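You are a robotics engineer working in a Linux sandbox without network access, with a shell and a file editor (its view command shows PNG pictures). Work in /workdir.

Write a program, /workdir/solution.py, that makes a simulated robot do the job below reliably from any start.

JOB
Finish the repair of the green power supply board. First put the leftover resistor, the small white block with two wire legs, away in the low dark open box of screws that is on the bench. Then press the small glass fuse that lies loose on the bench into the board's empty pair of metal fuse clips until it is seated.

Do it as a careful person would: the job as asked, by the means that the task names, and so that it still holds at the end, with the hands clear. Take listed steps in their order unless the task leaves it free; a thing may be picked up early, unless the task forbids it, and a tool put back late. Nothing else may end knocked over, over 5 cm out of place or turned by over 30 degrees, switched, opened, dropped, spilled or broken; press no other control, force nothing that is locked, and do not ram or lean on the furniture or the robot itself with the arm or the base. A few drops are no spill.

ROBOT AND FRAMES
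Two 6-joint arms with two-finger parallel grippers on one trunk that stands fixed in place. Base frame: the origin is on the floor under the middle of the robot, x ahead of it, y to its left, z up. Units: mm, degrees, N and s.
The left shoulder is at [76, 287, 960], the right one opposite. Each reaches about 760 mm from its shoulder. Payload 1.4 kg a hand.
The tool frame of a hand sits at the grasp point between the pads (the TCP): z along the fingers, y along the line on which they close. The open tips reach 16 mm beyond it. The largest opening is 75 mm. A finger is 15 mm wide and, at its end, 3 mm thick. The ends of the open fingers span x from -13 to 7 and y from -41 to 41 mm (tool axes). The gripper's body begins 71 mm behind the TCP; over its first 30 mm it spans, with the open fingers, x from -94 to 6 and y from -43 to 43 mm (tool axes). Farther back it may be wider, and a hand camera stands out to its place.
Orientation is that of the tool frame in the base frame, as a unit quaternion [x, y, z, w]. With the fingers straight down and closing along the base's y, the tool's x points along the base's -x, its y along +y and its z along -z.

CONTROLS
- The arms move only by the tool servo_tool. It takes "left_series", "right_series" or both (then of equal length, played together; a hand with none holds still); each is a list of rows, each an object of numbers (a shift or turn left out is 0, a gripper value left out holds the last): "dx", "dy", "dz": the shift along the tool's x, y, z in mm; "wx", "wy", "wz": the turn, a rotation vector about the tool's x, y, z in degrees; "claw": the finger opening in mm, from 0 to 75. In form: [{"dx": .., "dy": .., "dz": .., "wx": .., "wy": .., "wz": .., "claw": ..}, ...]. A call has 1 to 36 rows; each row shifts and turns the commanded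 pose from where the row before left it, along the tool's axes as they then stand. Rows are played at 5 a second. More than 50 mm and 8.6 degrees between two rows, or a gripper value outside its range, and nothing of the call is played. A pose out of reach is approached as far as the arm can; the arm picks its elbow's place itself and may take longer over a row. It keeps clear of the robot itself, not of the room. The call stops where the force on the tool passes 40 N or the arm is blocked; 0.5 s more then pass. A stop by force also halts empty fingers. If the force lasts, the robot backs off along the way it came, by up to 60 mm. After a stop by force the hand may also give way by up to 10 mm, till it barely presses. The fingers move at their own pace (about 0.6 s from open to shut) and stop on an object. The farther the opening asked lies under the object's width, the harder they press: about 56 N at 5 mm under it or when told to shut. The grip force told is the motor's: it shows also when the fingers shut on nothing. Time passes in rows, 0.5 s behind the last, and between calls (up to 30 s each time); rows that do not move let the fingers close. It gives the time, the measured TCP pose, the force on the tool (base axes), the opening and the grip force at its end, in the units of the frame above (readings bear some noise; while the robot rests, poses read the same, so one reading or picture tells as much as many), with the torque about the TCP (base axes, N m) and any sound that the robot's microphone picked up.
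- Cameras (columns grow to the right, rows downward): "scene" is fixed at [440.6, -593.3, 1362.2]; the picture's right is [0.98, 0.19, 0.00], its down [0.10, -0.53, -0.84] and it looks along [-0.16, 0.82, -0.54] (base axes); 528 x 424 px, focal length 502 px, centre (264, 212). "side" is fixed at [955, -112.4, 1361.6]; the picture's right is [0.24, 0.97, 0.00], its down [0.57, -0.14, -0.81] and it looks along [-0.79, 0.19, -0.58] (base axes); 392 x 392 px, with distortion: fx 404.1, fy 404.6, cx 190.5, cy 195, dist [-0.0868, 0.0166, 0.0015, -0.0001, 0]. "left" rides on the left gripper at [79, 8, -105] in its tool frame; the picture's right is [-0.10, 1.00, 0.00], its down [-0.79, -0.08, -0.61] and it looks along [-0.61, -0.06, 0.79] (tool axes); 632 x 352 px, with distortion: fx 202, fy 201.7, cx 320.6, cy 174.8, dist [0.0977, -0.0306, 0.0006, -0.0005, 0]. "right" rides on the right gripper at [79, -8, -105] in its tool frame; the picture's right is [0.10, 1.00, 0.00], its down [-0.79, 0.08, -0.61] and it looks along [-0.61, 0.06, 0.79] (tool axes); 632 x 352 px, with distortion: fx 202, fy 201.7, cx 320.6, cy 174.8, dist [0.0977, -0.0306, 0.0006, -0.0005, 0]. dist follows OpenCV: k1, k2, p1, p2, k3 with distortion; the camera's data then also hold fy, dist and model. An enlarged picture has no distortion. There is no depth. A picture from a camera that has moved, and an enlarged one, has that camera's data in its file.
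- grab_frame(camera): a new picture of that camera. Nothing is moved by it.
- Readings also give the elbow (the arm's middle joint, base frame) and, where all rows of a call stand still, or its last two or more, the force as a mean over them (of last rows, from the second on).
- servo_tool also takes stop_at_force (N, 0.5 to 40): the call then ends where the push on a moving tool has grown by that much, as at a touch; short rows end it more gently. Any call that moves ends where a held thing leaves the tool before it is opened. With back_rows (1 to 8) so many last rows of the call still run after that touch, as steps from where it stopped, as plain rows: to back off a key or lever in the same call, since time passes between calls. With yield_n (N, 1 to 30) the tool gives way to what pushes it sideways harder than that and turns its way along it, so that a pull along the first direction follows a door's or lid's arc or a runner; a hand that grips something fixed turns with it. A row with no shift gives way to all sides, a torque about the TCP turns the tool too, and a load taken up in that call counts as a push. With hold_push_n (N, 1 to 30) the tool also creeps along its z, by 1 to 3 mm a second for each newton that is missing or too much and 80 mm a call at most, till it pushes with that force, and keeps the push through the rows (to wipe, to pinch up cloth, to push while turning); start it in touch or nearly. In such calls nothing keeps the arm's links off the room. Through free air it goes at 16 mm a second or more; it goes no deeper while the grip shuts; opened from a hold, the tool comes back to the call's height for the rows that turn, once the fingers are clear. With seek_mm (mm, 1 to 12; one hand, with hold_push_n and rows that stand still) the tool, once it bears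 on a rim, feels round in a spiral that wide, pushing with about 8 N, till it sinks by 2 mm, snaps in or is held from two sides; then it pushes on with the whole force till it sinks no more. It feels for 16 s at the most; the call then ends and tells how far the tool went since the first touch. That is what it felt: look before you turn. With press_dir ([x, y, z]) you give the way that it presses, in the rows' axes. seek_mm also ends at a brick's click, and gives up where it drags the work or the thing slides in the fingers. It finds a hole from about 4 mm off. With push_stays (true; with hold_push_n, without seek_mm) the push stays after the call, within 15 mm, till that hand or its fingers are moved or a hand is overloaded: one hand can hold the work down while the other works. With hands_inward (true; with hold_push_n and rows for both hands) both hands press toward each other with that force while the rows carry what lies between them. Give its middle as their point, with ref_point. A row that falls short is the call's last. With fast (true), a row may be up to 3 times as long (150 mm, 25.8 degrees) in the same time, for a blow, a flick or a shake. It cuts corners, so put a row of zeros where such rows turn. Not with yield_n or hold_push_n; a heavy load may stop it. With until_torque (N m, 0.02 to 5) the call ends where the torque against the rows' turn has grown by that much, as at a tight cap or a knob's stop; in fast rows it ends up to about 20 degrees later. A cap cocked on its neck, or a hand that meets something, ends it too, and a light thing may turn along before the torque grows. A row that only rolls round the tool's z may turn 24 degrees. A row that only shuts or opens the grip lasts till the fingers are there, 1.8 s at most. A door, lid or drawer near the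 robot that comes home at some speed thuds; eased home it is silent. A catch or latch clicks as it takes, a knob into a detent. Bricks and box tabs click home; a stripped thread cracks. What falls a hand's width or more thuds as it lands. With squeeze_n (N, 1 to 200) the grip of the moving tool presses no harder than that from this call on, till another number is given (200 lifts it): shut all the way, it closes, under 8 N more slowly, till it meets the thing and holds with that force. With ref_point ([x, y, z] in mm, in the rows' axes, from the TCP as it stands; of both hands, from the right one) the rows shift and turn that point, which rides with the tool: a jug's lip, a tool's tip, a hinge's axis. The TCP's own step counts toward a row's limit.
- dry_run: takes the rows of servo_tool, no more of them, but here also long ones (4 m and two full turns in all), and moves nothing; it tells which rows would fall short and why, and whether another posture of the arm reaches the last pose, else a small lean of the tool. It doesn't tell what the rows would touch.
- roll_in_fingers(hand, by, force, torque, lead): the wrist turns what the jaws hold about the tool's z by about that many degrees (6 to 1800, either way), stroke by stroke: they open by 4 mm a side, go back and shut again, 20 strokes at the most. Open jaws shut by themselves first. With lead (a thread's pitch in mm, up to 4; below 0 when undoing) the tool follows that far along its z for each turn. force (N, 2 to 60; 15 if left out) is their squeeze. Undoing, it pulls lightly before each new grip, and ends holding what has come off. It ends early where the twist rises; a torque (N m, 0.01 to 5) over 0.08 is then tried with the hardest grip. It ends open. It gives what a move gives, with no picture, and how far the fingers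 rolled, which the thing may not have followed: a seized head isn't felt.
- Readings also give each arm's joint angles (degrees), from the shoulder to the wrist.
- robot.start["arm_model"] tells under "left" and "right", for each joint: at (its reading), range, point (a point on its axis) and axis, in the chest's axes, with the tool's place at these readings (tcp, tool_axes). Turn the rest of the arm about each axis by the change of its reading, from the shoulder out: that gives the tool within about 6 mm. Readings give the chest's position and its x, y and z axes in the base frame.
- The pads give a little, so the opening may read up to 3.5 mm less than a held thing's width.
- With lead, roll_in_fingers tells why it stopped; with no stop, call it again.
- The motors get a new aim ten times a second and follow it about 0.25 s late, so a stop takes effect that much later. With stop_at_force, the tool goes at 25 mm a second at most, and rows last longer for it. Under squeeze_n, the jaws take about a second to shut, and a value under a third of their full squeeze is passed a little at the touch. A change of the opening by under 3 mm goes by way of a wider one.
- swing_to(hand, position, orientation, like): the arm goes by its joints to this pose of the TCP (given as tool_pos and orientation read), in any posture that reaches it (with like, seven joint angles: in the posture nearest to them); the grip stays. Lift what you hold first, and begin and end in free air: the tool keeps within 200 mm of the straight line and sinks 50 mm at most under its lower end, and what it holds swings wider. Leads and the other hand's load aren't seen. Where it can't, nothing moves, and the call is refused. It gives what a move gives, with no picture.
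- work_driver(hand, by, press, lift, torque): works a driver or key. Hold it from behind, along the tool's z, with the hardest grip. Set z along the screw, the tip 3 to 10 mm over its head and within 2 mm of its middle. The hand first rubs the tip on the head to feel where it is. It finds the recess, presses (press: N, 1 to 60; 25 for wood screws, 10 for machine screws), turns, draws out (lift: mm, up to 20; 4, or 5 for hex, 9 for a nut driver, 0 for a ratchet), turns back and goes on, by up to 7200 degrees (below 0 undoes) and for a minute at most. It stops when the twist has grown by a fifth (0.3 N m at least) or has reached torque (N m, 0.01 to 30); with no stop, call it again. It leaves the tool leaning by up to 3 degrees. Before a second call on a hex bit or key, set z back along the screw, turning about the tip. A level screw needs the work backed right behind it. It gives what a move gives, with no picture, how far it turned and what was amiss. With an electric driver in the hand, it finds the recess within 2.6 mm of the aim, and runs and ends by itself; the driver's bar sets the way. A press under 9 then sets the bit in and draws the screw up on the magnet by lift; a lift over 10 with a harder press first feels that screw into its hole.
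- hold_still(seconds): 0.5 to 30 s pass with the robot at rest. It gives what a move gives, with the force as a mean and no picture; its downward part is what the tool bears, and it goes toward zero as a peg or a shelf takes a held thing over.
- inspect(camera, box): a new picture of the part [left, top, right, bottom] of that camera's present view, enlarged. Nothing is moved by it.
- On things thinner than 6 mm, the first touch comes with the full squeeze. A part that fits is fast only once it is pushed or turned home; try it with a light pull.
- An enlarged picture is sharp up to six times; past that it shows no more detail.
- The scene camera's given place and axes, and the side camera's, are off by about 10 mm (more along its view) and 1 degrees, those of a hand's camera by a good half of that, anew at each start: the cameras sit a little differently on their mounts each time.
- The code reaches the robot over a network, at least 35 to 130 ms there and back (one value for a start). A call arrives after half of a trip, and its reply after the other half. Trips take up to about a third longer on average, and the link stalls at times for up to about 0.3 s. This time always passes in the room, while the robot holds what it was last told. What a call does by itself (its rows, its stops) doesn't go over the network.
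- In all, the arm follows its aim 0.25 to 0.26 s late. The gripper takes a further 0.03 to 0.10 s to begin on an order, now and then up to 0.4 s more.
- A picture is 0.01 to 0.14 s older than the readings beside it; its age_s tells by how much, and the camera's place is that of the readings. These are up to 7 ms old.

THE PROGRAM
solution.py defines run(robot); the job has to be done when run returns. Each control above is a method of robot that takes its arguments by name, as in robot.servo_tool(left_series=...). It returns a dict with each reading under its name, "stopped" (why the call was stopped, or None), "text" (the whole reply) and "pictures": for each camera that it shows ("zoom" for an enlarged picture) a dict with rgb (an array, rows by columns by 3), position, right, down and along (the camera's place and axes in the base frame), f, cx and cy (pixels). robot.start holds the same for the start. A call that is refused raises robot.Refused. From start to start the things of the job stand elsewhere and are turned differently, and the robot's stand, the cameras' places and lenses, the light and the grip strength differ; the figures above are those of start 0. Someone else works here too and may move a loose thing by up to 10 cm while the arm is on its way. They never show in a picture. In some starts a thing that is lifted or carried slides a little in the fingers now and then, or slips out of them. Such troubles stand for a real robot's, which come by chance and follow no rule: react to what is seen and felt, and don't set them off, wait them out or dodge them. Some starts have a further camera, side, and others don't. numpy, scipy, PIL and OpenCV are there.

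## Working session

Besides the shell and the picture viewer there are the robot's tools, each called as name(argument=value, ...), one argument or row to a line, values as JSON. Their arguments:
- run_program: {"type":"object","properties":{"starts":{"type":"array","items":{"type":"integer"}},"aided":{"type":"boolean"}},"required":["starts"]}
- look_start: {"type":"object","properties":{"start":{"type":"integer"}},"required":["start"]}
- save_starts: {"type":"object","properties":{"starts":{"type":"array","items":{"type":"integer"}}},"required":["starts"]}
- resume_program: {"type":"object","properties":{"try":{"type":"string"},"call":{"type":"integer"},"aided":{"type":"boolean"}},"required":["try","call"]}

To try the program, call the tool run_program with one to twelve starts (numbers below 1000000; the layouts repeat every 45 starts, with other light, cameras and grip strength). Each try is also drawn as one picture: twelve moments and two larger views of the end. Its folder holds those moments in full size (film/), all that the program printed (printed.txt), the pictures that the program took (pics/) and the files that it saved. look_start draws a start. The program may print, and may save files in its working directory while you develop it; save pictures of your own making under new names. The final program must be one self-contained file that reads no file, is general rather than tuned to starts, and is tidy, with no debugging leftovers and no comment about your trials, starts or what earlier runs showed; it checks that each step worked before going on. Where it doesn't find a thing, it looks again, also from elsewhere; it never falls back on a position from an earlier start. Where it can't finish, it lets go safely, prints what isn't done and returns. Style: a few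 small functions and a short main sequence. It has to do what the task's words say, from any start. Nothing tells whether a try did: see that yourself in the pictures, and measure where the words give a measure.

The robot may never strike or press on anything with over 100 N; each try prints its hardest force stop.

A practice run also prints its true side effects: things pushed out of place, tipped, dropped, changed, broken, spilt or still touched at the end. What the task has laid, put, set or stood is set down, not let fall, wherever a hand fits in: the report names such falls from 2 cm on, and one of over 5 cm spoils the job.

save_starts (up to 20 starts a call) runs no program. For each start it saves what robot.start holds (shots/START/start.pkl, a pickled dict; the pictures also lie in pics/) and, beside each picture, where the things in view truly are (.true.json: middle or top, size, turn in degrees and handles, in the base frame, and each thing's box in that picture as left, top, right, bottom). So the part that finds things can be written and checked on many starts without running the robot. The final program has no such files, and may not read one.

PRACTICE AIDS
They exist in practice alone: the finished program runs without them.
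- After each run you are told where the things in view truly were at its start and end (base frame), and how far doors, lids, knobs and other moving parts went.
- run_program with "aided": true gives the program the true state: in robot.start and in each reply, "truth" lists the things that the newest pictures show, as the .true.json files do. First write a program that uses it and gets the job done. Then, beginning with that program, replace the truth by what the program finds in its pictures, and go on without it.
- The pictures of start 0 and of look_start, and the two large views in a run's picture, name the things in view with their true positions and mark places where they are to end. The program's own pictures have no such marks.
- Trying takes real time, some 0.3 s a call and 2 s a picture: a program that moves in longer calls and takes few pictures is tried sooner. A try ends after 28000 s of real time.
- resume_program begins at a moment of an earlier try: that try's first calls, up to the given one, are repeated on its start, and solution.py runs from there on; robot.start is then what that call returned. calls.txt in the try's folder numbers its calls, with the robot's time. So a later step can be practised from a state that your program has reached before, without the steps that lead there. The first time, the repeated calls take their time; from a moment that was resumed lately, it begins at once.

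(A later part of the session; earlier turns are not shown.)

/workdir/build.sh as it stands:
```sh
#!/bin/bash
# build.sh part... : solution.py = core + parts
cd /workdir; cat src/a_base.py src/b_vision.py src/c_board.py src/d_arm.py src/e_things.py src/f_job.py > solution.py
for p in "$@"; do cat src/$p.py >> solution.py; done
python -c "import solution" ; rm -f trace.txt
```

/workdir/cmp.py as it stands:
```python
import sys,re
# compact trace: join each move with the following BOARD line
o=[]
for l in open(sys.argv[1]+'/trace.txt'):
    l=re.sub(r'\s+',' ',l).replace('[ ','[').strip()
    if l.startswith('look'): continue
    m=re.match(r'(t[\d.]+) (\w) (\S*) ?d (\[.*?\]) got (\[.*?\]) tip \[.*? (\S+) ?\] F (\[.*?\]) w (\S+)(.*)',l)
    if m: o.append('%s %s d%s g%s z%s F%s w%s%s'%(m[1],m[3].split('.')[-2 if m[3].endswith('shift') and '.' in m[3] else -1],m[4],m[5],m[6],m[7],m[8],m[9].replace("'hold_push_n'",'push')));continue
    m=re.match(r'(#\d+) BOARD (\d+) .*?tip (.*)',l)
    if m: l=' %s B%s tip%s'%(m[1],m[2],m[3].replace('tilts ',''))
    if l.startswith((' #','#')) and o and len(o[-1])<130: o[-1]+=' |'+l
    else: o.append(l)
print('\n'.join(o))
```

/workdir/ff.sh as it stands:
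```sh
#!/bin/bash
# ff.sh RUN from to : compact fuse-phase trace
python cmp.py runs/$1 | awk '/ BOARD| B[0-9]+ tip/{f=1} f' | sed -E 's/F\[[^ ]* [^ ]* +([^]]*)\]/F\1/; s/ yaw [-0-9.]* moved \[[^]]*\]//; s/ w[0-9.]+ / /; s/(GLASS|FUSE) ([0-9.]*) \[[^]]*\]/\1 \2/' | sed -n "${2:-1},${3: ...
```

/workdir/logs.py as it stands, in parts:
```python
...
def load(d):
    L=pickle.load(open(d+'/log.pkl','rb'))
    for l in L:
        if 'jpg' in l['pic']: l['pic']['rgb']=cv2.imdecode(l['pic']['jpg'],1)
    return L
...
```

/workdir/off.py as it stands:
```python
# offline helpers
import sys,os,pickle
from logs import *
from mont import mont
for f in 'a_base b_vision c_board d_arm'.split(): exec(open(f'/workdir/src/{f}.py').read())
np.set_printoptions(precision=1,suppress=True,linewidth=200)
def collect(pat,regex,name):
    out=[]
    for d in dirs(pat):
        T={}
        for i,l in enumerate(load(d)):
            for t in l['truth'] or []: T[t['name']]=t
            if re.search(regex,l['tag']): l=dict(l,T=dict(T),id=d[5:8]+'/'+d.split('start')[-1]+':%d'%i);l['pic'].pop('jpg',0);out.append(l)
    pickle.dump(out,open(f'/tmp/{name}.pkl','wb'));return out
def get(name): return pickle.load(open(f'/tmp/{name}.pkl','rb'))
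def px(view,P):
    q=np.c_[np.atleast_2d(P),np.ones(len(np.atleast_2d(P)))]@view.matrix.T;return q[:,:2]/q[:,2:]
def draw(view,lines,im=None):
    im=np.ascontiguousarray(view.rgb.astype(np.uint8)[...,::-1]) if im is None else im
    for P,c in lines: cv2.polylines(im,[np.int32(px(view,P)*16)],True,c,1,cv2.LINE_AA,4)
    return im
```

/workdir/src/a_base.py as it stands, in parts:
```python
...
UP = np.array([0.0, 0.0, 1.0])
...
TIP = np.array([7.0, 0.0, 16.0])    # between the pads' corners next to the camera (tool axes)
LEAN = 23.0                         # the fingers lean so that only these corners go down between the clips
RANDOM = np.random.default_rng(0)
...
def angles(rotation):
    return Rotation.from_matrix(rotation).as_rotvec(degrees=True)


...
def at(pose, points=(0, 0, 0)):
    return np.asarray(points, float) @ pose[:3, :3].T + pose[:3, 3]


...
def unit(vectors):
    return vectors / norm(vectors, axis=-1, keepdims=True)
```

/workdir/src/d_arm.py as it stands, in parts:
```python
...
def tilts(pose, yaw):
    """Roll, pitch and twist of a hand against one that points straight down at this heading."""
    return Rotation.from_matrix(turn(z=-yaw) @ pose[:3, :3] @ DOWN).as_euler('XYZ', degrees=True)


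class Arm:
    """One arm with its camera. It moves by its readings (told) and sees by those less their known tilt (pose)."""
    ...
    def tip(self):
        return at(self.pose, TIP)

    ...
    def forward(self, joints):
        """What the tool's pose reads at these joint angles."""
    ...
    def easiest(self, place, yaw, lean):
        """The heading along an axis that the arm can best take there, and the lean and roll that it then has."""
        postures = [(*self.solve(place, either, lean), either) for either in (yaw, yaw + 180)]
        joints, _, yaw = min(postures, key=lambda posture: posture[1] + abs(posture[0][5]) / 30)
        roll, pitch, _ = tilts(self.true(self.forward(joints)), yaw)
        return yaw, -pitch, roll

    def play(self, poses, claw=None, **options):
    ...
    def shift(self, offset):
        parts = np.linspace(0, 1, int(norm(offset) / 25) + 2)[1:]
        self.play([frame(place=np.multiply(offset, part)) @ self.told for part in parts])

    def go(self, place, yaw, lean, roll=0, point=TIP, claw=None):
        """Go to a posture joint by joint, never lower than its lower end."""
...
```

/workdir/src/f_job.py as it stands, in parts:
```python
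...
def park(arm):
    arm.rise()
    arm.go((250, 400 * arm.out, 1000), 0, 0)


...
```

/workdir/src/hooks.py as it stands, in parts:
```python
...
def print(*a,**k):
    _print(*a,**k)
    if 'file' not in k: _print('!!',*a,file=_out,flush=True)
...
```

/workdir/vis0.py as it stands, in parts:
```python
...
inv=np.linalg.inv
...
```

```bash
cd /workdir && ./ff.sh 032_start34 | cut -c1-220 | head -120
```

```text
t66.8 go d[-27.9 370.6 80.5] g[-23. 372.4 79.4] z968.8 F-0.4 | #36 B28 tip[-42.6 192. 153. ] [3.2 -0.3 73. ]
t68.7 go d[-13. -111.9 0.2] g[-13.9 -112.5 -7.4] z962.4 F2.7 |#38 FUSE 0.50 tool [-105.9 45.3 183. ]
t72.0 go d[104.9 40.6 -57. ] g[101.1 41. -48.4] z913. F-0.5 |#39 FUSE 0.53 tool [65.1 -11.5 123.6]
t73.4 go d[11.9 2.1 -75.4] g[17.7 2.6 -70.6] z842.4 F2.7 |#40 FUSE 0.48 tool [38.8 4.4 52.2]
#41 GLASS 0.49 tool [32.9 6.3 68.5]
t74.5 lower d[-3.3 -0.3 -12. ] g[-2.8 -0.6 -11.6] z830. F2.4 |#42 GLASS 0.50 tool [21.6 3.9 72.9]
t75.5 lower d[-1.2 0.5 -10.6] g[-0.9 -0.2 -9.6] z820.7 F1.5 |#43 GLASS 0.53 tool [16.3 2.7 64.9]
t76.4 lower d[-0.5 0.6 -8.2] g[-0.3 0.6 -8.3] z812.6 F2.2 |#44 GLASS 0.54 tool [11.4 2.2 58.2]
t77.3 lower d[-0.3 0.9 -6.2] g[0.8 0.5 -5.8] z807. F1.6 |#45 GLASS 0.57 tool [11.3 2.7 48.4]
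t78.3 lower d[-0.7 0.4 -4.8] g[0. -0.6 -4.8] z802.4 F1.8 |#46 GLASS 0.59 tool [7. 2.4 46.9]
t79.2 lower d[-0.5 1. -3.7] g[-0. 0.6 -5.3] z797.4 F2.3 |#47 GLASS 0.61 tool [5.6 1.9 41.5]
t80.2 lower d[-0.3 0.5 -3. ] g[-0.7 -0.1 -3.6] z794.2 F1.4 |#48 GLASS 0.61 tool [4. 0.8 37.9]
t81.1 lower d[0.3 0.6 -3. ] g[0.1 0.9 -4.1] z790.4 F1.6 |#49 GLASS 0.63 tool [3.1 0.9 34.8]
t82.0 lower d[0.2 -0.5 -3. ] g[0.9 -0.3 -2.8] z788. F1.8 |#50 GLASS 0.65 tool [4.7 1. 27.5]
t83.0 lower d[-0.2 -0.4 -3. ] g[0.6 -0.8 -3. ] z785.2 F1.5 |#51 GLASS 0.67 tool [3.7 1.2 24.7]
t85.7 press d[0. 0. 0.] g[-0.7 -0.8 -3. ] z782.7 F6.1 {push: 3} |#52 GLASS 0.69 tool [0.4 0.5 25.7]
t86.7 lift d[0. 0. 21.8] g[-5.6 -2.8 0.8] z783.7 F-1.4 w14.0
t87.5 lift d[0. 0. 21.] g[-0.3 0.1 19.6] z803.3 F-2.7 |#53 GLASS 0.58 tool [9.5 -3.7 43.9]
t88.4 lower d[2.6 -1.7 -4.4] g[2. -1.6 0.3] z803.7 F-1.5 |#54 GLASS 0.59 tool [11.7 -2.1 42.9]
t89.4 lower d[1.7 -2.5 -4.6] g[1.6 -1.3 -0.1] z803.9 F0.6 |#55 GLASS 0.58 tool [10.1 -0.5 46.3]
t90.3 lower d[1. -2.5 -4.6] g[3.4 -2.4 -3.2] z801. F0.8 |#56 GLASS 0.57 tool [5.4 4. 45.2]
t91.2 lower d[-1.2 -1.4 -3.6] g[1.1 -0.6 -0.6] z799.7 F2.1 |#57 GLASS 0.58 tool [6.8 4.3 40.9]
t92.2 lower d[-1.6 -1.1 -3.5] g[-0.1 -1.4 -2.9] z796.8 F2.4 |#58 GLASS 0.58 tool [2.6 4.5 42.4]
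t93.1 lower d[-1.5 -0.7 -3. ] g[-1.5 -1.2 -3.6] z793.4 F0.1 |#59 GLASS 0.58 tool [1. 2.1 37.9]
t94.0 lower d[-0.3 0. -3. ] g[-0.1 -1.3 -2.8] z791. F0.8 |#60 GLASS 0.58 tool [-1.6 1.6 37.3]
t95.0 lower d[0. 0.1 -3. ] g[0.7 0.2 -3. ] z788.2 F1.6 |#61 GLASS 0.58 tool [-2.1 2.3 32.9]
t95.9 lower d[-0.5 0. -3. ] g[0.2 -0.6 -2.6] z785.7 F1.2 |#62 GLASS 0.62 tool [-4.8 2.2 32.5]
t96.8 lower d[-0.3 0.1 -3. ] g[-0.4 -0.7 -2.6] z783.2 F1.8 |#63 GLASS 0.65 tool [-5.9 1.3 29.7]
t99.6 press d[0. 0. 0.] g[0.3 0.1 -0.5] z782.7 F5.3 {push: 3} |#64 GLASS 0.64 tool [-2.8 1. 25.4]
t100.5 lift d[0. 0. 22.] g[-5.7 -2.4 1.1] z783.8 F-3.2 w14.0
t101.3 lift d[0. 0. 20.9] g[-0.1 -0.3 21.3] z805.1 F-2.8 |#65 GLASS 0.55 tool [4.8 -3.4 48.5]
t102.3 lower d[2.4 1.8 -4.9] g[5.5 2.6 3.6] z808.8 F0.2 |#66 GLASS 0.54 tool [7.7 4. 53.9]
t103.2 lower d[-1.3 0.4 -5.8] g[1.2 0.2 -3.6] z805.5 F0.9 |#67 GLASS 0.55 tool [6.9 5.7 49.8]
t104.2 lower d[-2.2 0. -5. ] g[-1.3 -0.8 -4.4] z801.3 F1.5 |#68 GLASS 0.56 tool [5.2 3.9 44.9]
t105.1 lower d[-1.3 0.3 -4. ] g[-0.4 -0.3 -3.3] z798.5 F2.4 |#69 GLASS 0.57 tool [2.3 3.6 44.4]
t106.0 lower d[-1. 0.3 -3.3] g[-0.3 -0.5 -4.3] z794.4 F1.4 |#70 GLASS 0.58 tool [0.6 3. 39.9]
t107.0 lower d[-0.8 0.3 -3. ] g[-0.2 0.5 -2.8] z792. F1.3 |#71 GLASS 0.59 tool [-0.4 2.4 38. ]
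t107.9 lower d[-0.4 -0.2 -3. ] g[0.7 -0.7 -4.2] z788.1 F1.5 |#72 GLASS 0.59 tool [-2.4 2.4 34.1]
t108.9 lower d[-0.4 -0.4 -3. ] g[-0.9 -0.9 -3.3] z784.9 F2.4 |#73 GLASS 0.63 tool [-4.5 0.9 31.4]
t111.6 press d[0. 0. 0.] g[0.9 0. -2.3] z782.9 F5.4 {push: 3} |#74 GLASS 0.65 tool [-2.6 1.1 25.8]
t112.5 lift d[0. 0. 22.] g[-6.6 -2.7 1.5] z784.4 F-3.6 w14.0
t113.3 lift d[0. 0. 20.5] g[1. -0.5 19.1] z803.5 F-2.  |#75 GLASS 0.55 tool [3.9 -0.6 48.2]
t114.3 lower d[1. 1.1 -4.4] g[0.4 0.2 -0.4] z803.1 F-1.3 |#76 GLASS 0.56 tool [4. 0.1 48.6]
t115.3 lower d[0.6 0.8 -4.4] g[3.2 0.8 -0. ] z803.4 F0.  |#77 GLASS 0.56 tool [6.5 3.7 46.1]
t116.2 lower d[-1.3 -0.1 -4.4] g[2.5 0.9 -0.7] z802.7 F1.2 |#78 GLASS 0.56 tool [7.6 6.6 44.7]
t117.2 lower d[-2.8 -0.6 -4.3] g[-1.4 -1.2 -4.2] z799. F1.4 |#79 GLASS 0.58 tool [4.6 4.4 42.4]
t118.1 lower d[-1.5 -0.5 -3.3] g[-0.4 -1.3 -3.5] z795.7 F2.5 |#80 GLASS 0.57 tool [1.5 3.6 41.3]
t119.0 lower d[-1. -0.6 -3. ] g[-1.7 -0.7 -3.1] z792.6 F1.5 |#81 GLASS 0.58 tool [0.7 1.4 36.7]
t120.0 lower d[0. -0.1 -3. ] g[0.9 -0.5 -1.4] z791.5 F0.8 |#82 GLASS 0.58 tool [0.3 2. 35.8]
t120.9 lower d[-0.3 -0.5 -3. ] g[-0.4 -1.3 -3.2] z788.5 F1.4 |#83 GLASS 0.58 tool [-2.9 1.2 34.8]
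t121.9 lower d[0.3 -0.1 -3. ] g[0.9 -0.9 -3.9] z784.8 F1.9 |#84 GLASS 0.62 tool [-4.2 1.4 31. ]
t124.7 press d[0. 0. 0.] g[0.7 -0.4 -2.7] z782.6 F6.  {push: 3} |#85 GLASS 0.64 tool [-1.7 1.1 24.5]
t126.6 grip d[0. 0. 0.] g[-3.7 -0. -0.5] z782.4 F6.5 {'squeeze_n': 4}
t128.0 grip d[0. 0. 0.] g[-0.3 0. -0.1] z782.3 F6.5 {'squeeze_n': 20}
t129.0 lift d[0. 0. 25.3] g[-4.5 -1.7 3. ] z785.3 F-3.2 w4.2
t129.8 lift d[0. 0. 22.3] g[1.4 1.1 23.3] z808.6 F-3.5 w4.2
t130.9 lift d[0. 0. 46.4] g[1.9 -1.3 46.6] z855.2 F-3.1 w4.2
t131.9 go d[-0.3 0. 44.8] g[-0.4 2.4 47.5] z902.7 F0.3 w4.2
t133.8 go d[78.9 163.9 -4.4] g[80.3 163.2 4.4] z908. F-4. | #86 B23 tip[-3.2 0.9 81.9] [-17.4 -30. -0.2] fuse [-2.6 1.6 84.2] [0.5 2.4]
t134.8 go d[0.6 3.7 -34.1] g[3.7 2. -31.1] z875.3 F0.7 | #87 B23 tip[-2.7 -1.7 52.1] [-15.3 -29.6 0.1] fuse [-2.1 -1.1 54.4] [0.6 1.9]
 #88 B23 tip[-2.7 -1.7 52. ] [-15.4 -29.6 0.1] fuse [-2.1 -1.1 54.3] [0.6 1.9]
t135.9 lower d[-1. 1. -7.6] g[-3.4 -0.9 -21.3] z853.6 F0.6 | #89 B22 tip[-2. 1.9 30.1] [-13.4 -29.3 0.4] fuse [-1.4 2.4 32.3] [0.8 1.6]
t137.0 lower d[1.1 1.2 -3. ] g[0.9 0.7 -0.1] z853.7 F0.8 | #90 B21 tip[-1.2 0.6 30.6] [-13.8 -29.4 0.4] fuse [-0.6 1.2 32.9] [0.8 1.6]
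t138.0 lower d[0.6 0.6 -3. ] g[1.6 0.7 2.2] z856.2 F-0.4 | #91 B21 tip[-0.5 -1. 33.5] [-14.4 -29.5 0.4] fuse [0.2 -0.4 35.8] [0.8 1.7]
t139.0 lower d[-0.2 -0.2 -3. ] g[1.9 0.4 1.2] z857.6 F1.2 | #92 B22 tip[0. -3.1 34.9] [-14.9 -29.6 0.4] fuse [0.6 -2.5 37.2] [0.8 1.8]
t139.9 lower d[-1.3 -0.8 -3.3] g[-4.5 -3.7 -19.3] z839. F0.  | #93 B18 tip[-0.9 2.9 15.4] [-12.9 -29.3 0.6] fuse [-0.3 3.5 17.7] [0.9 1.5]
#94 GLASS 0.63 tool [3.6 0.3 13.1] | #95 B19 tip[-0.9 2.9 15.4] [-12.9 -29.3 0.6] fuse [4.2 3.5 17.8] [0.9 1.5]
t141.2 lower d[2.8 -1.8 -3. ] g[5.9 0.2 7.8] z847.2 F-1.4 | #96 B19 tip[0.2 -2.7 25. ] [-14.5 -29.5 0.5] fuse [5.2 -2. 27.4] [0.9 1.7]
t142.2 lower d[-0.2 -3.4 -4.8] g[-2.8 -4.2 -15.3] z832.3 F0.8 | #97 B14 tip[-1.1 2.2 9. ] [-13. -29.3 0.9] fuse [4. 2.9 11.4] [1.2 1.5]
t143.1 lower d[2.3 -1.8 -3. ] g[3. -2.3 -0.1] z832.4 F0.  | #98 B15 tip[-3.5 -0.1 9.4] [-13.5 -29.4 0.8] fuse [1.5 0.6 11.9] [1.1 1.5]
t144.1 lower d[0.6 -0.8 -3. ] g[1.6 -0.1 -2.3] z830.4 F0.8 | #99 B14 tip[-3.5 -1.2 7.2] [-13.7 -29.4 0.8] fuse [1.6 -0.5 9.6] [1.1 1.6]
t145.1 lower d[-0. -1. -3.] g[0.4 -0. -2.8] z827.7 F0.5 | #100 B14 tip[-3. -1.5 5. ] [-13.9 -29.6 0.8] fuse [2. -0.8 7.4] [1.2 1.8]
t146.2 lift d[0. 0. 28.] g[2.8 0.8 43.1] z871.4 F-2.  | #101 B20 tip[-2.7 -5. 49.3] [-15.8 -30. 0.7] fuse [2.4 -4.2 51.7] [1.3 2.1]
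t147.2 lower d[-2. -2.1 -6.9] g[-7.3 -5.4 -29.7] z841.7 F-0.3 | #102 B16 tip[-5.2 4.9 18.4] [-12.7 -29.4 0.9] fuse [-0.1 5.5 20.8] [1.2 1.5]
#103 GLASS 0.61 tool [1.4 0.7 16.3] | #104 B16 tip[-5.2 4.9 18.4] [-12.7 -29.4 0.9] fuse [-0.1 5.5 20.8] [1.2 1.5]
t148.5 lower d[3.1 1. -3.2] g[6.4 1.4 10.4] z852.5 F-1.3 | #105 B21 tip[-5.1 -2. 30.3] [-14.5 -29.6 0.8] fuse [-0.1 -1.3 32.7] [1.2 1.8]
t149.4 lower d[-0.8 -0.2 -6.2] g[0.1 -0.5 -6.8] z846.1 F1.  | #106 B21 tip[-5.3 -1.3 23.2] [-14.1 -29.6 0.8] fuse [-0.2 -0.6 25.6] [1.1 1.7]
t150.4 lower d[-0.4 0. -4.4] g[-0.6 -2. -10.4] z835.5 F0.7 | #107 B14 tip[-6.3 -0. 12.5] [-13.6 -29.5 0.8] fuse [-1.2 0.7 14.9] [1.1 1.6]
t151.4 lower d[0.2 0.8 -3. ] g[1.1 -0.2 -2.1] z833.7 F0.4 | #108 B14 tip[-6.2 -1.2 9.9] [-13.9 -29.5 0.8] fuse [-1.1 -0.5 12.3] [1.1 1.7]
t152.3 lower d[-0.5 0.5 -3. ] g[0.2 0.4 -1.1] z832.1 F0.6 | #109 B14 tip[-5.9 -1.8 8.9] [-14.2 -29.6 0.8] fuse [-0.9 -1.2 11.3] [1.1 1.8]
t153.3 lower d[-0.8 0.3 -3. ] g[0. -0.5 -0.7] z831.7 F1.7 | #110 B12 tip[-5.9 -1.9 8.9] [-14.4 -29.6 0.7] fuse [-0.9 -1.2 11.3] [1.1 1.8]
t154.3 lower d[-0.8 0.3 -3. ] g[1.2 0.1 -3.3] z828.6 F0.9 | #111 B13 tip[-5.6 -3.4 5.5] [-14.9 -29.8 0.7] fuse [-0.5 -2.7 7.9] [1.2 1.9]
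t155.4 lift d[0. 0. 28.] g[0.3 -1.3 34.2] z863. F-1.8 | #112 B23 tip[-6.1 -3.1 41. ] [-15.3 -29.8 0.7] fuse [-1. -2.4 43.4] [1.2 1.9]
t156.4 lower d[-1.5 0.2 -4.9] g[-3.4 -1.7 -14. ] z849.2 F-0.4 | #113 B20 tip[-6.9 1.3 26.2] [-13.9 -29.5 0.8] fuse [-1.8 2. 28.6] [1.2 1.7]
t157.4 lower d[0.8 1.4 -3. ] g[1.5 0.3 -0. ] z849.3 F0.  | #114 B21 tip[-6.5 -0.2 26.2] [-14.2 -29.6 0.8] fuse [-1.5 0.5 28.6] [1.2 1.7]
t158.3 lower d[0. 0.9 -3. ] g[0.7 0.5 -1. ] z848.6 F-1.  | #115 B21 tip[-6.3 -1.5 26.4] [-14.5 -29.6 0.8] fuse [-1.2 -0.8 28.8] [1.2 1.8]
t159.3 lower d[-0.7 0.6 -3. ] g[1.1 0.6 -4. ] z844.8 F1.6 | #116 B20 tip[-5.9 -2.5 22.2] [-14.7 -29.7 0.8] fuse [-0.9 -1.8 24.6] [1.2 1.8]
t160.4 lower d[-1.2 0.2 -3. ] g[-1.3 -1.1 -7.7] z837.3 F-0.7 | #117 B17 tip[-5.8 -0.8 14.7] [-14.3 -29.6 0.8] fuse [-0.8 -0.1 17.1] [1.2 1.7]
#118 GLASS 0.60 tool [1.4 0.7 16.3] | #119 B17 tip[-5.8 -0.8 14.7] [-14.3 -29.6 0.8] fuse [-0.7 -0.1 17.1] [1.2 1.7]
t161.7 lower d[-0.2 0.4 -3. ] g[1.1 0.4 -2.2] z835.6 F1.2 | #120 B15 tip[-5.4 -0.9 10.9] [-14.2 -29.6 0.8] fuse [-0.3 -0.2 13.3] [1.2 1.7]
t162.7 lower d[-0.2 0.1 -3. ] g[0.5 0.2 -3.4] z830.5 F-0.1 | #121 B13 tip[-4.6 -1.4 8.1] [-14.4 -29.7 0.8] fuse [0.5 -0.7 10.5] [1.2 1.8]
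t163.7 lower d[-0.3 -0.4 -3. ] g[0.9 -0.2 -2.7] z828.5 F1.5 | #122 B13 tip[-3.5 -2. 5.9] [-14.6 -29.9 0.9] fuse [1.6 -1.2 8.3] [1.3 2. ]
t164.6 lower d[-0.4 -1.2 -3. ] g[0.2 0.8 -1.2] z827.4 F1.5 | #123 B13 tip[-2.7 -2.6 4.6] [-14.8 -30.1 0.9] fuse [2.4 -1.8 7.1] [1.4 2.2]
t165.9 lift d[0. 0. 28.] g[0.7 -1.3 34.7] z862.2 F-2.3 | #124 B21 tip[-2.3 -2.7 41.1] [-15.4 -30.1 0.9] fuse [2.8 -2. 43.5] [1.5 2.2]
t166.8 lower d[-0.6 -1.9 -4.9] g[-3. -3.1 -14.6] z848.7 F0.  | #125 B19 tip[-3.2 1.9 25.7] [-13.8 -29.9 1.1] fuse [1.9 2.6 28.1] [1.5 2. ]
t167.8 lower d[1.8 -0.7 -3. ] g[1.1 -1.2 -2.2] z846.7 F-0.5 | #126 B19 tip[-3.1 1.5 24.1] [-13.8 -29.9 1.1] fuse [2. 2.2 26.6] [1.5 2. ]
t168.8 lower d[1.6 -0.8 -3. ] g[1.6 -1.3 -1.1] z845.9 F-0.8 | #127 B21 tip[-3.7 0.4 23.6] [-14.1 -29.9 1. ] fuse [1.4 1.1 26. ] [1.4 2. ]
t169.8 lower d[0.9 -0.6 -3. ] g[2.6 -0.2 0.1] z846.5 F1.  | #128 B21 tip[-4.2 -1.6 24.1] [-14.6 -30. 0.8] fuse [0.9 -0.9 26.6] [1.3 2.1]
t170.7 lower d[-0.4 -0.7 -3. ] g[-0.1 -1.7 -6.5] z840.1 F-0.3 | #129 B19 tip[-4.9 -0.8 17.7] [-14.3 -29.9 0.8] fuse [0.2 -0.1 20.1] [1.3 2. ]
#130 GLASS 0.59 tool [1.3 0.6 16.3] | #131 B19 tip[-4.9 -0.8 17.6] [-14.2 -29.9 0.8] fuse [0.4 -0.1 20.1] [1.3 2. ]
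t172.2 lower d[0. -0.3 -3. ] g[0.8 -1. -2.8] z837.6 F0.8 | #132 B16 tip[-5.2 -1. 15.1] [-14.3 -29.9 0.8] fuse [0.1 -0.3 17.6] [1.2 2. ]
t173.1 lower d[-0.1 -0.1 -3. ] g[1. -0.9 -5.9] z832. F1.  | #133 B13 tip[-5.7 -1.4 9.2] [-14.3 -29.9 0.8] fuse [-0.4 -0.7 11.7] [1.3 2. ]
t174.1 lower d[-0.5 0.1 -3. ] g[0.3 -0.1 -0.8] z831.5 F2.  | #134 B12 tip[-5.7 -1.5 8.9] [-14.4 -29.9 0.8] fuse [-0.4 -0.8 11.3] [1.3 2. ]
t175.1 lower d[-0.5 0.1 -3. ] g[-0.1 -0.5 -0.5] z831.3 F2.  | #135 B12 tip[-5.7 -1.4 8.9] [-14.7 -30. 0.8] fuse [-0.4 -0.7 11.3] [1.3 2.1]
t176.1 lower d[-0.5 0.1 -3. ] g[0.2 -0.6 -0.4] z831.4 F2.8 | #136 B13 tip[-5.8 -1.5 9. ] [-15.2 -30.1 0.7] fuse [-0.5 -0.7 11.5] [1.3 2.2]
t177.1 lower d[-0.5 0.2 -3. ] g[0.5 -0.3 -0.4] z831.4 F3.9 | #137 B13 tip[-5.8 -1.4 9. ] [-15.4 -30.1 0.7] fuse [-0.5 -0.7 11.5] [1.3 2.3]
t178.0 lower d[-0.5 0.2 -3. ] g[-0.3 0.3 -0.5] z831.2 F3.7 | #138 B14 tip[-5.8 -1.4 9. ] [-15.5 -30.2 0.7] fuse [-0.5 -0.6 11.5] [1.3 2.3]
t179.3 lift d[0. 0. 28.] g[-1.1 -2.2 19.6] z850.8 F-2.  w4.2
t180.1 lift d[0. 0. 8.5] g[0.9 -0.2 11.1] z862. F-1.3 | #139 B22 tip[-6.2 -0.2 39.6] [-15.3 -30.1 0.8] fuse [-0.9 0.5 42. ] [1.3 2.2]
t181.1 lower d[0.2 0.6 -4.5] g[0.2 0.7 -2.7] z859.3 F0.7 | #140 B21 tip[-6.1 -0.3 37.3] [-15.2 -30.1 0.8] fuse [-0.8 0.5 39.7] [1.3 2.2]
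t182.1 lower d[0.1 0.6 -3.9] g[1.5 0.7 -2.1] z857.3 F1.9 | #141 B23 tip[-5.8 -1.8 35.1] [-15.5 -30.1 0.8] fuse [-0.5 -1. 37.6] [1.3 2.2]
t183.1 lower d[-0.7 0.1 -3.4] g[-0.9 -1.7 -7.3] z850.1 F-0.2 | #142 B20 tip[-6.1 -0.2 28.2] [-14.9 -30. 0.8] fuse [-0.8 0.5 30.6] [1.3 2.1]
t184.0 lower d[0.2 0.6 -3. ] g[1.3 -0. -1.4] z849.1 F0.5 | #143 B21 tip[-5.8 -1.4 27.2] [-15.2 -30.1 0.8] fuse [-0.5 -0.6 29.7] [1.3 2.2]
t185.0 lower d[-0.5 0.2 -3. ] g[1. -0.1 -4.4] z845. F1.3 | #144 B20 tip[-5.7 -1.9 22.9] [-15.3 -30.1 0.8] fuse [-0.4 -1.2 25.4] [1.3 2.2]
t186.0 lower d[-0.7 0. -3. ] g[-1.1 -0.2 -6.5] z838.8 F0.9 | #145 B16 tip[-5.9 -0.7 16.6] [-14.9 -30. 0.8] fuse [-0.6 -0. 19.1] [1.3 2.1]
#146 GLASS 0.60 tool [1.2 0.7 16.4] | #147 B17 tip[-6. -0.7 16.6] [-14.9 -30. 0.8] fuse [-0.8 -0. 19.1] [1.3 2.1]
t187.3 lower d[-0.2 0.5 -3. ] g[-0.3 -0.7 -4.6] z834.5 F1.9 | #148 B14 tip[-6.1 -0.2 12.2] [-14.8 -30. 0.8] fuse [-0.9 0.5 14.6] [1.3 2.1]
t188.3 lower d[0.1 0.6 -3. ] g[1.4 -0.1 -0.2] z834.3 F0.6 | #149 B16 tip[-5.8 -1. 12.2] [-15. -30. 0.8] fuse [-0.7 -0.3 14.7] [1.3 2.2]
t189.2 lower d[-0.3 0.3 -3. ] g[0.9 0.3 -3. ] z831.5 F1.  | #150 B13 tip[-5.5 -1.7 9.5] [-15.2 -30.1 0.8] fuse [-0.3 -0.9 11.9] [1.3 2.2]
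t190.2 lower d[-0.6 0. -3. ] g[1.6 0.1 -3.3] z828.6 F1.4 | #151 B12 tip[-5.1 -3.3 5.8] [-15.7 -30.1 0.7] fuse [0. -2.5 8.3] [1.3 2.2]
```

```bash
cd /workdir && cat table.py | head -20; python table.py | cut -c1-200 | head -45; cat src/x7.py; cat reach2.py | head -30
```

```text
import json,glob,pickle,os
import numpy as np
for s in sorted(int(x) for x in os.listdir('shots')):
    th={}
    for f in glob.glob(f'shots/{s}/pics/*.true.json'):
        c=f.split('_')[-1].split('.')[0]
        for t in json.load(open(f))['things']:
            e=th.setdefault(t['name'],dict(t,seen=''))
            if 'box' in t: e['seen']+=c[0] if c!='side' else 'd'
    st=pickle.load(open(f'shots/{s}/start.pkl','rb'))
    o=f'{s:3d} '
    for n in ['power resistor','box of wood screws','power supply board','glass fuse']:
        t=th.get(n)
        if t is None: o+=' NONE |'; continue
        o+='%4d %4d %4d y%4d %s %-4s|'%(*t['centre'],t['yaw'],'x'.join(str(int(v)) for v in t['size']),''.join(sorted(t['seen'])))
    print(o, [k for k in ('scene','side') if k in st.get('pictures',st)], set(th)-{'power resistor','box of wood screws','power supply board','glass fuse','fan rotor','board wire'})
  0  359  149  784 y 105 54x10x9 dlrs| 457  226  806 y-160 112x72x52 dlrs| 459  -29  813 y  40 152x146x67 dlrs| 440 -180  783 y -90 20x5x5 s   | ['scene', 'side'] set()
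  1  424   61  784 y 142 54x10x9 dlrs| 579  188  806 y -82 112x72x52 dlrs| 587  -22  813 y  55 152x146x67 dlrs| 490 -180  783 y -90 20x5x5 ds  | ['scene', 'side'] set()
  2  306   55  784 y 178 54x10x9 dlrs| 408  285  806 y  94 112x72x52 dlrs| 485   24  813 y  32 152x146x67 dlrs| 390 -130  783 y -90 20x5x5 s   | ['scene', 'side'] set()
  3  394  272  784 y  31 54x10x9 dls | 539  266  806 y 171 112x72x52 dlrs| 440   13  813 y 146 152x146x67 dlrs| 440 -130  783 y -90 20x5x5 rs  | ['scene', 'side'] {'right bench drawer', 'iron cord', '
  4  327   90  784 y -28 54x10x9 dlrs| 446  220  806 y 145 112x72x52 dlrs| 469  -74  813 y -23 152x146x67 dlrs| 390 -230  783 y -90 20x5x5 d   | ['scene', 'side'] {'left bench drawer', 'air gun hose'}
  5  366  280  784 y  81 54x10x9 dlrs| 506  357  806 y-170 112x72x52 dlrs| 454    4  813 y -18 152x146x67 dlrs| NONE | ['scene', 'side'] {'left bench drawer'}
  6  314  213  784 y -25 54x10x9 dlrs| 474  270  806 y  81 112x72x52 dlrs| 478   40  813 y 163 152x146x67 dlrs| NONE | ['scene', 'side'] {'left bench drawer'}
  7  325  159  784 y-170 54x10x9 dlrs| 365  267  806 y 169 112x72x52 dlrs| 475   -9  813 y 112 152x146x67 dlrs| NONE | ['scene', 'side'] {'left bench drawer'}
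  8  439  238  784 y  77 54x10x9 dlrs| 549  280  806 y  64 112x72x52 dlrs| 549  -18  813 y -89 152x146x67 dlrs| NONE | ['scene', 'side'] set()
  9  517  134  784 y-108 54x10x9 dls | 557  250  806 y  56 112x72x52 dlrs| 459   -2  813 y -94 152x146x67 dlrs| NONE | ['scene', 'side'] set()
 10  462  145  784 y  10 54x10x9 dlrs| 573  282  806 y 155 112x72x52 drs | 464    2  813 y-128 152x146x67 dlrs| 440 -130  783 y -90 20x5x5 r   | ['scene', 'side'] {'right bench drawer', 'charging plug
 11  373  214  784 y -70 54x10x9 dlrs| 443  247  806 y -90 112x72x52 dlrs| 371    5  813 y -54 152x146x67 dlrs| 390 -180  783 y -90 20x5x5 ls  | ['scene', 'side'] {'left bench drawer'}
 12  365   96  784 y  71 54x10x9 dlrs| 532  143  806 y  13 112x72x52 dlrs| 532  -33  813 y  95 152x146x67 dlrs| NONE | ['scene', 'side'] set()
 13  458  185  784 y 104 54x10x9 dlrs| 565  244  806 y -91 112x72x52 dlrs| 457  -66  813 y -91 152x146x67 dlrs| 490 -180  783 y -90 20x5x5 d   | ['scene', 'side'] set()
 14  423  261  784 y-103 54x10x9 dlrs| 555  148  806 y  -8 112x72x52 dlrs| 414  -56  813 y -17 152x146x67 dlrs| 440 -180  783 y -90 20x5x5 s   | ['scene', 'side'] set()
 15  475  218  784 y 107 54x10x9 dlrs| 585  343  806 y 110 112x72x52 dlrs| 477   25  813 y -10 152x146x67 dlrs| 490 -130  783 y -90 20x5x5 s   | ['scene', 'side'] set()
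 16  312  196  784 y-143 54x10x9 dlrs| 423  159  806 y-175 112x72x52 dlrs| 488   12  813 y-103 152x146x67 dlrs| NONE | ['scene', 'side'] set()
 17  420  171  784 y  72 54x10x9 dlrs| 443  323  806 y 178 112x72x52 dlrs| 509   -6  813 y-158 152x146x67 dlrs| 440 -130  783 y -90 20x5x5 s   | ['scene', 'side'] {'left bench drawer'}
 18  391   58  784 y-162 54x10x9 dlrs| 464  292  806 y-163 112x72x52 dlrs| 454  -71  813 y 170 152x146x67 dlrs| 440 -180  783 y -90 20x5x5 d   | ['scene', 'side'] set()
 19  389  166  784 y-150 54x10x9 dlrs| 543  229  806 y 124 112x72x52 drs | 527  -53  813 y  -8 152x146x67 dlrs| 440 -180  783 y -90 20x5x5 d   | ['scene', 'side'] set()
 20  366  117  784 y  31 54x10x9 dlrs| 548  267  806 y 113 112x72x52 dlrs| 461    6  813 y-177 152x146x67 dlrs| NONE | ['scene', 'side'] set()
 21  329  281  784 y  78 54x10x9 dls | 542  257  806 y -34 112x72x52 dlrs| 451  -18  813 y  70 152x146x67 dlrs| 390 -180  783 y -90 20x5x5 r   | ['scene', 'side'] {'right bench drawer', 'charging plug
 22  366  137  784 y-174 54x10x9 dlrs| 504  236  806 y  25 112x72x52 dlrs| 481  -95  813 y-140 152x146x67 dlrs| NONE | ['scene', 'side'] set()
 23  361  164  784 y -49 54x10x9 dlrs| 510  147  806 y  -7 112x72x52 dlrs| 516    0  813 y  80 152x146x67 dlrs| NONE | ['scene', 'side'] set()
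 24  432  201  784 y  81 54x10x9 dlrs| 560  135  806 y -54 112x72x52 dlrs| 481  -34  813 y-167 152x146x67 dlrs| NONE | ['scene', 'side'] set()
 25  389  -21  784 y -53 54x10x9 dlrs| 492  240  806 y  57 112x72x52 dlrs| 556  -58  813 y  92 152x146x67 dlrs| NONE | ['scene', 'side'] set()
 26  413  180  784 y-169 54x10x9 dlrs| 593  167  806 y -26 112x72x52 dls | 442  -64  813 y  19 152x146x67 dlrs| 440 -180  783 y -90 20x5x5 d   | ['scene', 'side'] set()
 27  327   99  784 y  56 54x10x9 dlrs| 414  249  806 y 136 112x72x52 dlrs| 401  -50  813 y -17 152x146x67 dlrs| 390 -180  783 y -90 20x5x5 ls  | ['scene', 'side'] {'left bench drawer'}
 28  441   76  784 y -73 54x10x9 dlrs| 471  197  806 y -95 112x72x52 dlrs| 584  -54  813 y  -9 152x146x67 dlrs| 490 -230  783 y -90 20x5x5 s   | ['scene', 'side'] set()
 29  373  208  784 y 179 54x10x9 dlrs| 552  139  806 y  44 112x72x52 dlrs| 497  -54  813 y-173 152x146x67 dlrs| 440 -180  783 y -90 20x5x5 ds  | ['scene', 'side'] set()
 30  361  224  784 y-134 54x10x9 dlrs| 512  219  806 y 167 112x72x52 dlrs| 403  -57  813 y  83 152x146x67 dlrs| 440 -180  783 y -90 20x5x5 d   | ['scene', 'side'] set()
 31  376  -40  784 y  87 54x10x9 dlrs| 576   75  806 y  39 112x72x52 dls | 488 -107  814 y -73 152x146x67 dlrs| NONE | ['scene', 'side'] set()
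 32  301  199  784 y  49 54x10x9 dlrs| 527  153  806 y  29 112x72x52 dlrs| 467  -22  813 y-108 152x146x67 dlrs| 390 -230  783 y -90 20x5x5 s   | ['scene', 'side'] {'left bench drawer'}
 33  359  227  784 y -10 54x10x9 dlrs| 516  226  806 y -22 112x72x52 dlrs| 497  -57  813 y  64 152x146x67 dlrs| 390 -180  783 y -90 20x5x5 l   | ['scene', 'side'] set()
 34  455  166  784 y -60 54x10x9 dlrs| 507  322  806 y-167 112x72x52 dlrs| 518    6  813 y 107 152x146x67 dlrs| NONE | ['scene', 'side'] set()
 35  405  212  784 y 116 54x10x9 dlrs| 503  228  806 y  13 112x72x52 dlrs| 556  -38  813 y-139 152x146x67 dlrs| 490 -180  783 y -90 20x5x5 s   | ['scene', 'side'] set()
 36  451   69  784 y 161 54x10x9 dlrs| 483  224  806 y-171 112x72x52 dlrs| 508  -53  813 y -84 152x146x67 dlrs| 490 -230  783 y -90 20x5x5 s   | ['scene', 'side'] set()
 37  397  200  784 y -61 54x10x9 dlrs| 537  152  806 y-145 112x72x52 dlrs| 463  -26  813 y-125 152x146x67 dlrs| 440 -180  783 y -90 20x5x5 s   | ['scene', 'side'] set()
 38  351   81  784 y -71 54x10x9 dlrs| 536  167  806 y-174 112x72x52 dlrs| 505   -7  813 y  -7 152x146x67 dlrs| 440 -130  783 y -90 20x5x5 ds  | ['scene', 'side'] set()
 39  416  225  784 y  46 54x10x9 dlrs| 585  253  806 y 157 112x72x52 drs | 431  -57  813 y-155 152x146x67 dlrs| 440 -180  783 y -90 20x5x5 s   | ['scene', 'side'] set()

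def _run(robot):
    c=robot.start['clock']
    run,idx=('027_start7',85) if c<150 else ('027_start11',112) if c<180 else ('027_start34',123)
    A,B=resumed(robot,'right',run,idx)
    def error():
        B.track();return to_clips(A,B,TIP-(2.8,0,0))
    for k,(way,push) in enumerate([(1,0),(1,0),(1,3),(1,3),(-1,0),(-1,0),(-1,3),(-1,3)]):
        A.lower(error,9)
        for n in range(6):
            e=error()
            if A.snapped or (n>1 and A.F[2]>3): break
            A.shift(np.r_[.6*e[:2],-3])
        say('CONTACT',tf(),A.snapped)
        if A.snapped: break
        R=turn(z=heading(B.pose));poses=[frame(place=R@(0,way*2*i,0))@A.pose for i in range(1,6)]
        if push: A.play(poses,hold_push_n=push,press_dir=(-A.pose[2,:3]).tolist())
        else: A.play(poses)
        B.track();say('RUBBED',way,push,tf(),A.snapped)
        A.lift(A.tip[2]+25);B.track();A.look(at(B.pose),6);say('LIFTED',tf(),A.snapped,at(B.pose))
        if A.snapped: break
exec(open('off.py').read())
class R: pass
for s,p,yaw in [(1,(631,-35),55),(12,(574,-14),95),(23,(562,7),80),(25,(599,-41),92),(34,(555,33),107),(7,(510,21),112),(6,(476,86),163)]:
    r=R();r.start=pickle.load(open(f'shots/{s}/start.pkl','rb'));A=Arm(r,'right');p=np.r_[p,815.]
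    o='%2d'%s
    for rw in (.03,.05,.08,.2):
        for y in (yaw if yaw<130 else yaw-180,):
            j,e=A.solve(p+30*UP,y,20,roll_weight=rw);o+=' | %s e%.1f J4 %.0f'%(tilts(A.forward(j),y).round()[:2],e,j[2])
    print(o)
    A=Arm(r,'left');o='   left'
    for y in (yaw,yaw-180):
        j,e=A.solve(p+30*UP,y,20,roll_weight=.05);o+=' | %s e%.1f J %s'%(tilts(A.forward(j),y).round(),e,j.round())
    print(o)
```

```bash
cd /workdir && cat > src/x8.py <<'EOF'

def nudge(self, offset, we):
    def misfit(change):
        pose = self.forward(self.joints + change)
        return np.r_[at(pose, TIP) - at(before, TIP) - offset, angles(pose[:3, :3] @ before[:3, :3].T) * (.1, .1, .3), we * change[2]]
    before = self.forward(self.joints)
    change = least_squares(misfit, np.zeros(6)).x
    self.play([self.told @ inv(before) @ self.forward(self.joints + change)])
    return change
def _run(robot):
    L,A=Arm(robot,'left'),Arm(robot,'right')
    for arm in (L,A):
        if arm.pose[2, 3] < 950: arm.shift((-60, 0, 70))
    park(L);out=[]
    for p,yaw in [((555,33),107),((631,-35),55),((599,-41),92),((480,-50),30)]:
        yaw=A.easiest(np.r_[p,880.],yaw,LEAN)[0]
        for rep in range(2):
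            for we in (0,1):
                A.go(np.r_[p,945],yaw,LEAN,claw=5);A.go(np.r_[p,910],yaw,LEAN)
                T=np.r_[p,0]+RANDOM.normal(0,1.5,3);rad=unit(np.r_[np.array(p)-A.model['point'][0][:2],0]);tan=np.cross(UP,rad)
                for k in range(16):
                    miss=T-A.tip;h=A.tip[2]-868;j0=A.joints.copy();z0=A.tip[2]
                    if h<0: break
                    ch=nudge(A,np.r_[.6*miss[:2],-np.clip(h/6,3,12)],we)
                    out.append((p,rep,we,k,(A.tip-T)@rad,(A.tip-T)@tan,A.tip[2]-z0,ch,A.joints-j0,tilts(A.pose,yaw)))
    pickle.dump(out,open('out.pkl','wb'))
EOF
./build.sh hooks x8
```

```text
(no output)
```

run_program(
  starts=[34],
  aided=true,
)

```text
start 34: the program ran to its end; ended at 192 s after 211 calls; force stops 0; side effects: none; picture: runs/033_start34/film.png
truly, at the start (base frame, mm): power resistor middle [455.0, 166.0, 784.0], turned -60.0 degrees; box of wood screws middle [507.0, 322.0, 806.0], turned -167.0 degrees; power supply board middle [518.0, 6.0, 813.0], turned 107.0 degrees; fan rotor middle [512.0, 4.0, 797.0], turned to -0.0 degrees (shut 0.0, open 360.0); board wire middle [536.0, 111.0, 792.0]; board wire middle [546.0, 110.0, 792.0]
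truly, at the end (base frame, mm): power resistor middle [455.0, 166.0, 784.0], turned -60.0 degrees; box of wood screws middle [507.0, 322.0, 806.0], turned -167.0 degrees; power supply board middle [518.0, 6.0, 813.0], turned 107.0 degrees; fan rotor middle [512.0, 4.0, 797.0], turned to -0.0 degrees (shut 0.0, open 360.0); glass fuse middle [490.0, -130.0, 783.0], turned -90.0 degrees; board wire middle [536.0, 111.0, 792.0]; board wire middle [546.0, 110.0, 792.0]; air gun hose middle [777.0, -56.0, 811.0]; iron cord middle [802.0, -161.0, 788.0]; right bench drawer middle [581.0, -325.0, 666.0], slid to 0.0 (shut 0.0, open 300.0); air heat knob middle [866.0, 86.0, 848.0], turned to 0.0 degrees (shut 0.0, open 270.0); air flow knob middle [884.0, 39.0, 848.0], turned to 135.0 degrees (shut 0.0, open 270.0); charging plug middle [769.0, -348.0, 784.0], turned -165.0 degrees; iron heat knob middle [901.0, -8.0, 848.0], turned to 0.0 degrees (shut 0.0, open 270.0); air switch middle [886.0, 61.0, 809.0], turned to -12.0 degrees (shut -12.0, open 12.0); iron switch middle [900.0, 24.0, 809.0], turned to -12.0 degrees (shut -12.0, open 12.0)
truly, parts that move: fan rotor turns from 0 (shut) to 360 (open) degrees: -0 at the start, -0 to -0 on the way, -0 at the end; air heat knob turns from 0 (shut) to 270 (open) degrees: 0 at the start, 0 to 0 on the way, 0 at the end; air flow knob turns from 0 (shut) to 270 (open) degrees: 135 at the start, 135 to 135 on the way, 135 at the end; air switch turns from -12 (shut) to 12 (open) degrees: -12 at the start, -12 to -12 on the way, -12 at the end; alcohol spray bottle trigger turns from 0 (shut) to 20 (open) degrees: -0 at the start, -0 to -0 on the way, -0 at the end; right bench drawer slides from 0 (shut) to 300 (open)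 mm: 0 at the start, 0 to 0 on the way, 0 at the end; left bench drawer slides from 0 (shut) to 300 (open) mm: 0 at the start, 0 to 0 on the way, 0 at the end; iron heat knob turns from 0 (shut) to 270 (open) degrees: 0 at the start, 0 to 0 on the way, 0 at the end
```

```bash
cd /workdir && cat > an8.py <<'EOF'
import pickle,numpy as np,sys,itertools
np.set_printoptions(precision=1,suppress=True,linewidth=200)
o=pickle.load(open(sys.argv[1]+'/out.pkl','rb'))
for key,g in itertools.groupby(o,key=lambda r:r[:3]):
    g=list(g);print(key,g[-1][9]);print('  rad',np.array([r[4] for r in g]));print('  tan',np.array([r[5] for r in g]));print('  dz ',np.array([r[6] for r in g]))
EOF
python an8.py runs/033_start34
```

```text
((555, 33), 0, 0) [-17.9 -31.7   0.4]
  rad [-2.6 -0.7 -0.4  0.4  0.  -0.   0.8 -0.  -0.   0.1]
  tan [ 0.9  0.3  0.4 -0.2  0.5  0.2  0.2  0.4 -0.4 -0.1]
  dz  [-26.7   0.   -0.9  -2.4  -3.8  -3.   -3.3  -3.2  -2.5  -2.7]
((555, 33), 0, 1) [-15.4 -31.1   0.9]
  rad [-1.8 -0.7  0.9 -0.   1.4 -1.   0.1 -0.8  0.6 -1.2  0.4 -1.7]
  tan [ 1.2  0.5  1.1 -0.2 -0.3 -0.3  0.4  0.1  0.3  0.5  0.2  0.5]
  dz  [-13.4 -10.4  -2.3 -11.8   0.4  -4.    0.3  -6.9  -0.4  -8.3   1.9  -8.3]
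((555, 33), 1, 0) [-18.3 -31.7   0.9]
  rad [-1.2 -0.3 -1.9 -0.2  1.1 -0.1  0.9 -1.5  0.2 -0.5]
  tan [ 0.6 -0.2 -0.1 -0.3 -0.3 -0.1  0.5 -0.5 -0.   0.4]
  dz  [-15.3  -6.9 -13.1   0.   -0.2  -7.   -2.2  -6.3  -0.3  -5. ]
((555, 33), 1, 1) [-13.7 -30.5   0.7]
  rad [ 1.6  0.1 -1.8  0.7  0.  -0.5 -0.8  0.9 -1.4  0.9  0.8 -3.5]
  tan [-0.2 -1.   0.1 -0.9 -0.2  0.3  0.2 -0.2  0.1  0.4  0.7  0. ]
  dz  [ -4.8  -9.5 -12.    2.   -4.8  -6.7  -1.6  -0.9  -7.5  -0.5  -5.6 -14.3]
((631, -35), 0, 0) [ -5.4 -43.2  -0.3]
  rad [ 0.4 -0.6 -0.2 -0.3 -0.1  1.  -0.8  1.1  0.6 -0.5  0.9 -0.9]
  tan [-1.4 -0.2  0.1  0.6  0.   0.4  0.6 -0.2  0.2  0.3 -0.2  0.2]
  dz  [-30.   -4.2  -5.1  -3.6  -2.7  -0.9  -5.1   0.5  -3.1  -5.1  -0.8  -5.2]
((631, -35), 0, 1) [ -2.6 -40.5   0.4]
  rad [ 0.6  0.8  0.4  0.2  1.3  0.4 -1.1 -1.6 -1.5 -2.2]
  tan [ 0.5 -0.6  0.3 -0.3 -0.3 -0.4 -0.9 -0.4  0.4  0.4]
  dz  [-11.   -2.7  -8.1  -8.5  -1.6  -3.6  -6.9  -4.   -0.4  -9.2]
((631, -35), 1, 0) [ -4.5 -43.5   0.5]
  rad [ 0.1 -0.9 -0.5 -1.7 -0.1  0.9 -2.  -1.5 -0.4  1.7  1.5  2.2 -1.6]
  tan [-0.7 -0.2 -0.3 -0.1 -0.5 -0.1 -0.   0.3  0.7 -0.   0.4  0.6  0.8]
  dz  [-29.3  -1.5  -2.9  -7.2   3.1  -2.4  -8.6   0.5   0.1   1.3  -4.9  -1.1 -11.9]
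((631, -35), 1, 1) [ -2.6 -40.8   0.3]
  rad [ 0.6  0.7 -0.2 -0.3  1.1 -3.2  0.4 -2.5]
  tan [ 1.9  1.5 -1.5 -1.1 -0.9 -0.   0.   0.7]
  dz  [ -6.  -13.2  -7.2  -7.   -2.8 -12.4  -1.4 -13.1]
((599, -41), 0, 0) [-14.8 -35.5   0.6]
  rad [-3.5 -1.   1.4 -2.6 -1.9 -0.9  2.1 -0.6]
  tan [ 0.2 -0.3 -0.6 -0.1  0.2 -0.2 -0.1  0.2]
  dz  [-17.2   2.7  -5.1 -16.3  -1.1   0.1   0.9  -8.8]
((599, -41), 0, 1) [-12.3 -34.2   1. ]
  rad [-0.4  0.8  1.1 -1.1 -0.   1.3  0.7 -1.1  1.7  0.5 -2.3]
  tan [ 0.5 -0.6 -0.4 -1.9 -0.  -0.6 -0.1  0.2  0.4  0.4  0.4]
  dz  [-15.5 -10.9  -3.2 -13.2   2.1  -1.7  -3.7  -7.1   2.6  -3.7  -6.7]
((599, -41), 1, 0) [-15.7 -35.7   0.6]
  rad [-1.  -0.9 -0.8 -0.6 -1.3 -0.2  0.8 -0.8  0.7  0.5 -0.6]
  tan [-0.2 -1.  -0.   0.1 -0.4  0.4  0.7  0.4  0.1  0.2 -0. ]
  dz  [-19.1  -3.6  -5.7  -4.   -2.4  -1.4  -1.6  -6.6  -1.4  -2.7  -3.7]
((599, -41), 1, 1) [-13.1 -34.5   0.6]
  rad [-2.5  0.4  1.4 -1.2 -1.1 -0.2  0.6  0.8 -1.1 -1.2 -0.5]
  tan [-0.3  0.8 -1.2  0.1  0.4  0.1 -0.2 -0.3 -0.3 -0.6  0.3]
  dz  [-11.6  -2.9  -4.4  -9.9  -0.6  -1.9  -0.9  -1.6  -3.6  -8.2  -2.9]
((480, -50), 0, 0) [  0.1 -23.8  -0. ]
  rad [ 1.1 -0.6 -0.7 -0.3  0.7  0.9 -0.8  0.4  1.   0.4  1.2  0.2 -0.1]
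  tan [-0.2 -0.  -0.3 -0.   0.1 -0.1  0.1  0.1  0.1  0.   1.2 -0.2 -0.7]
  dz  [-5.6 -7.7 -5.1 -3.1 -2.3 -2.4 -4.8 -0.4 -1.5 -4.  -0.9 -3.7 -2.5]
((480, -50), 0, 1) [ -0.2 -19.3  -0.2]
  rad [-1.1 -0.9 -1.   0.3 -0.   0.1  0.1  0.7 -0.5 -0.4 -0.7]
  tan [ 2.2  1.5  0.7  0.7  0.5  0.6  0.   0.  -0.8 -1.2  0. ]
  dz  [-4.  -5.5 -6.1 -4.6 -3.9 -2.  -3.8 -0.1 -5.8 -4.9 -1.9]
((480, -50), 1, 0) [ -0.1 -23.8  -0.2]
  rad [-1.7  0.3  1.   0.4  0.4 -2.1 -0.3  1.5  0.5  0.6  1.4 -0.9 -0.5]
  tan [ 0.5 -0.4 -0.1 -0.1  0.2  0.5  0.4  0.9  0.5  0.3  0.2  0.5 -0. ]
  dz  [-3.8 -3.6 -4.6 -4.9 -3.8 -5.7 -0.  -0.  -5.1 -2.9 -1.4 -5.5 -2.6]
((480, -50), 1, 1) [  0.2 -19.1   0.4]
  rad [-0.8 -1.   0.6  1.1  2.   0.5 -0.5  0.  -0.9 -1.5  0.5  2.   1.5]
  tan [ 0.5 -0.2  0.5  0.7 -0.6  0.7  0.6 -0.   0.2  0.2 -0.5 -0.2  0.6]
  dz  [-5.8 -3.3 -7.1 -5.1 -1.6 -4.6 -3.6 -1.2 -4.8 -2.7 -0.5 -2.7 -3. ]
```

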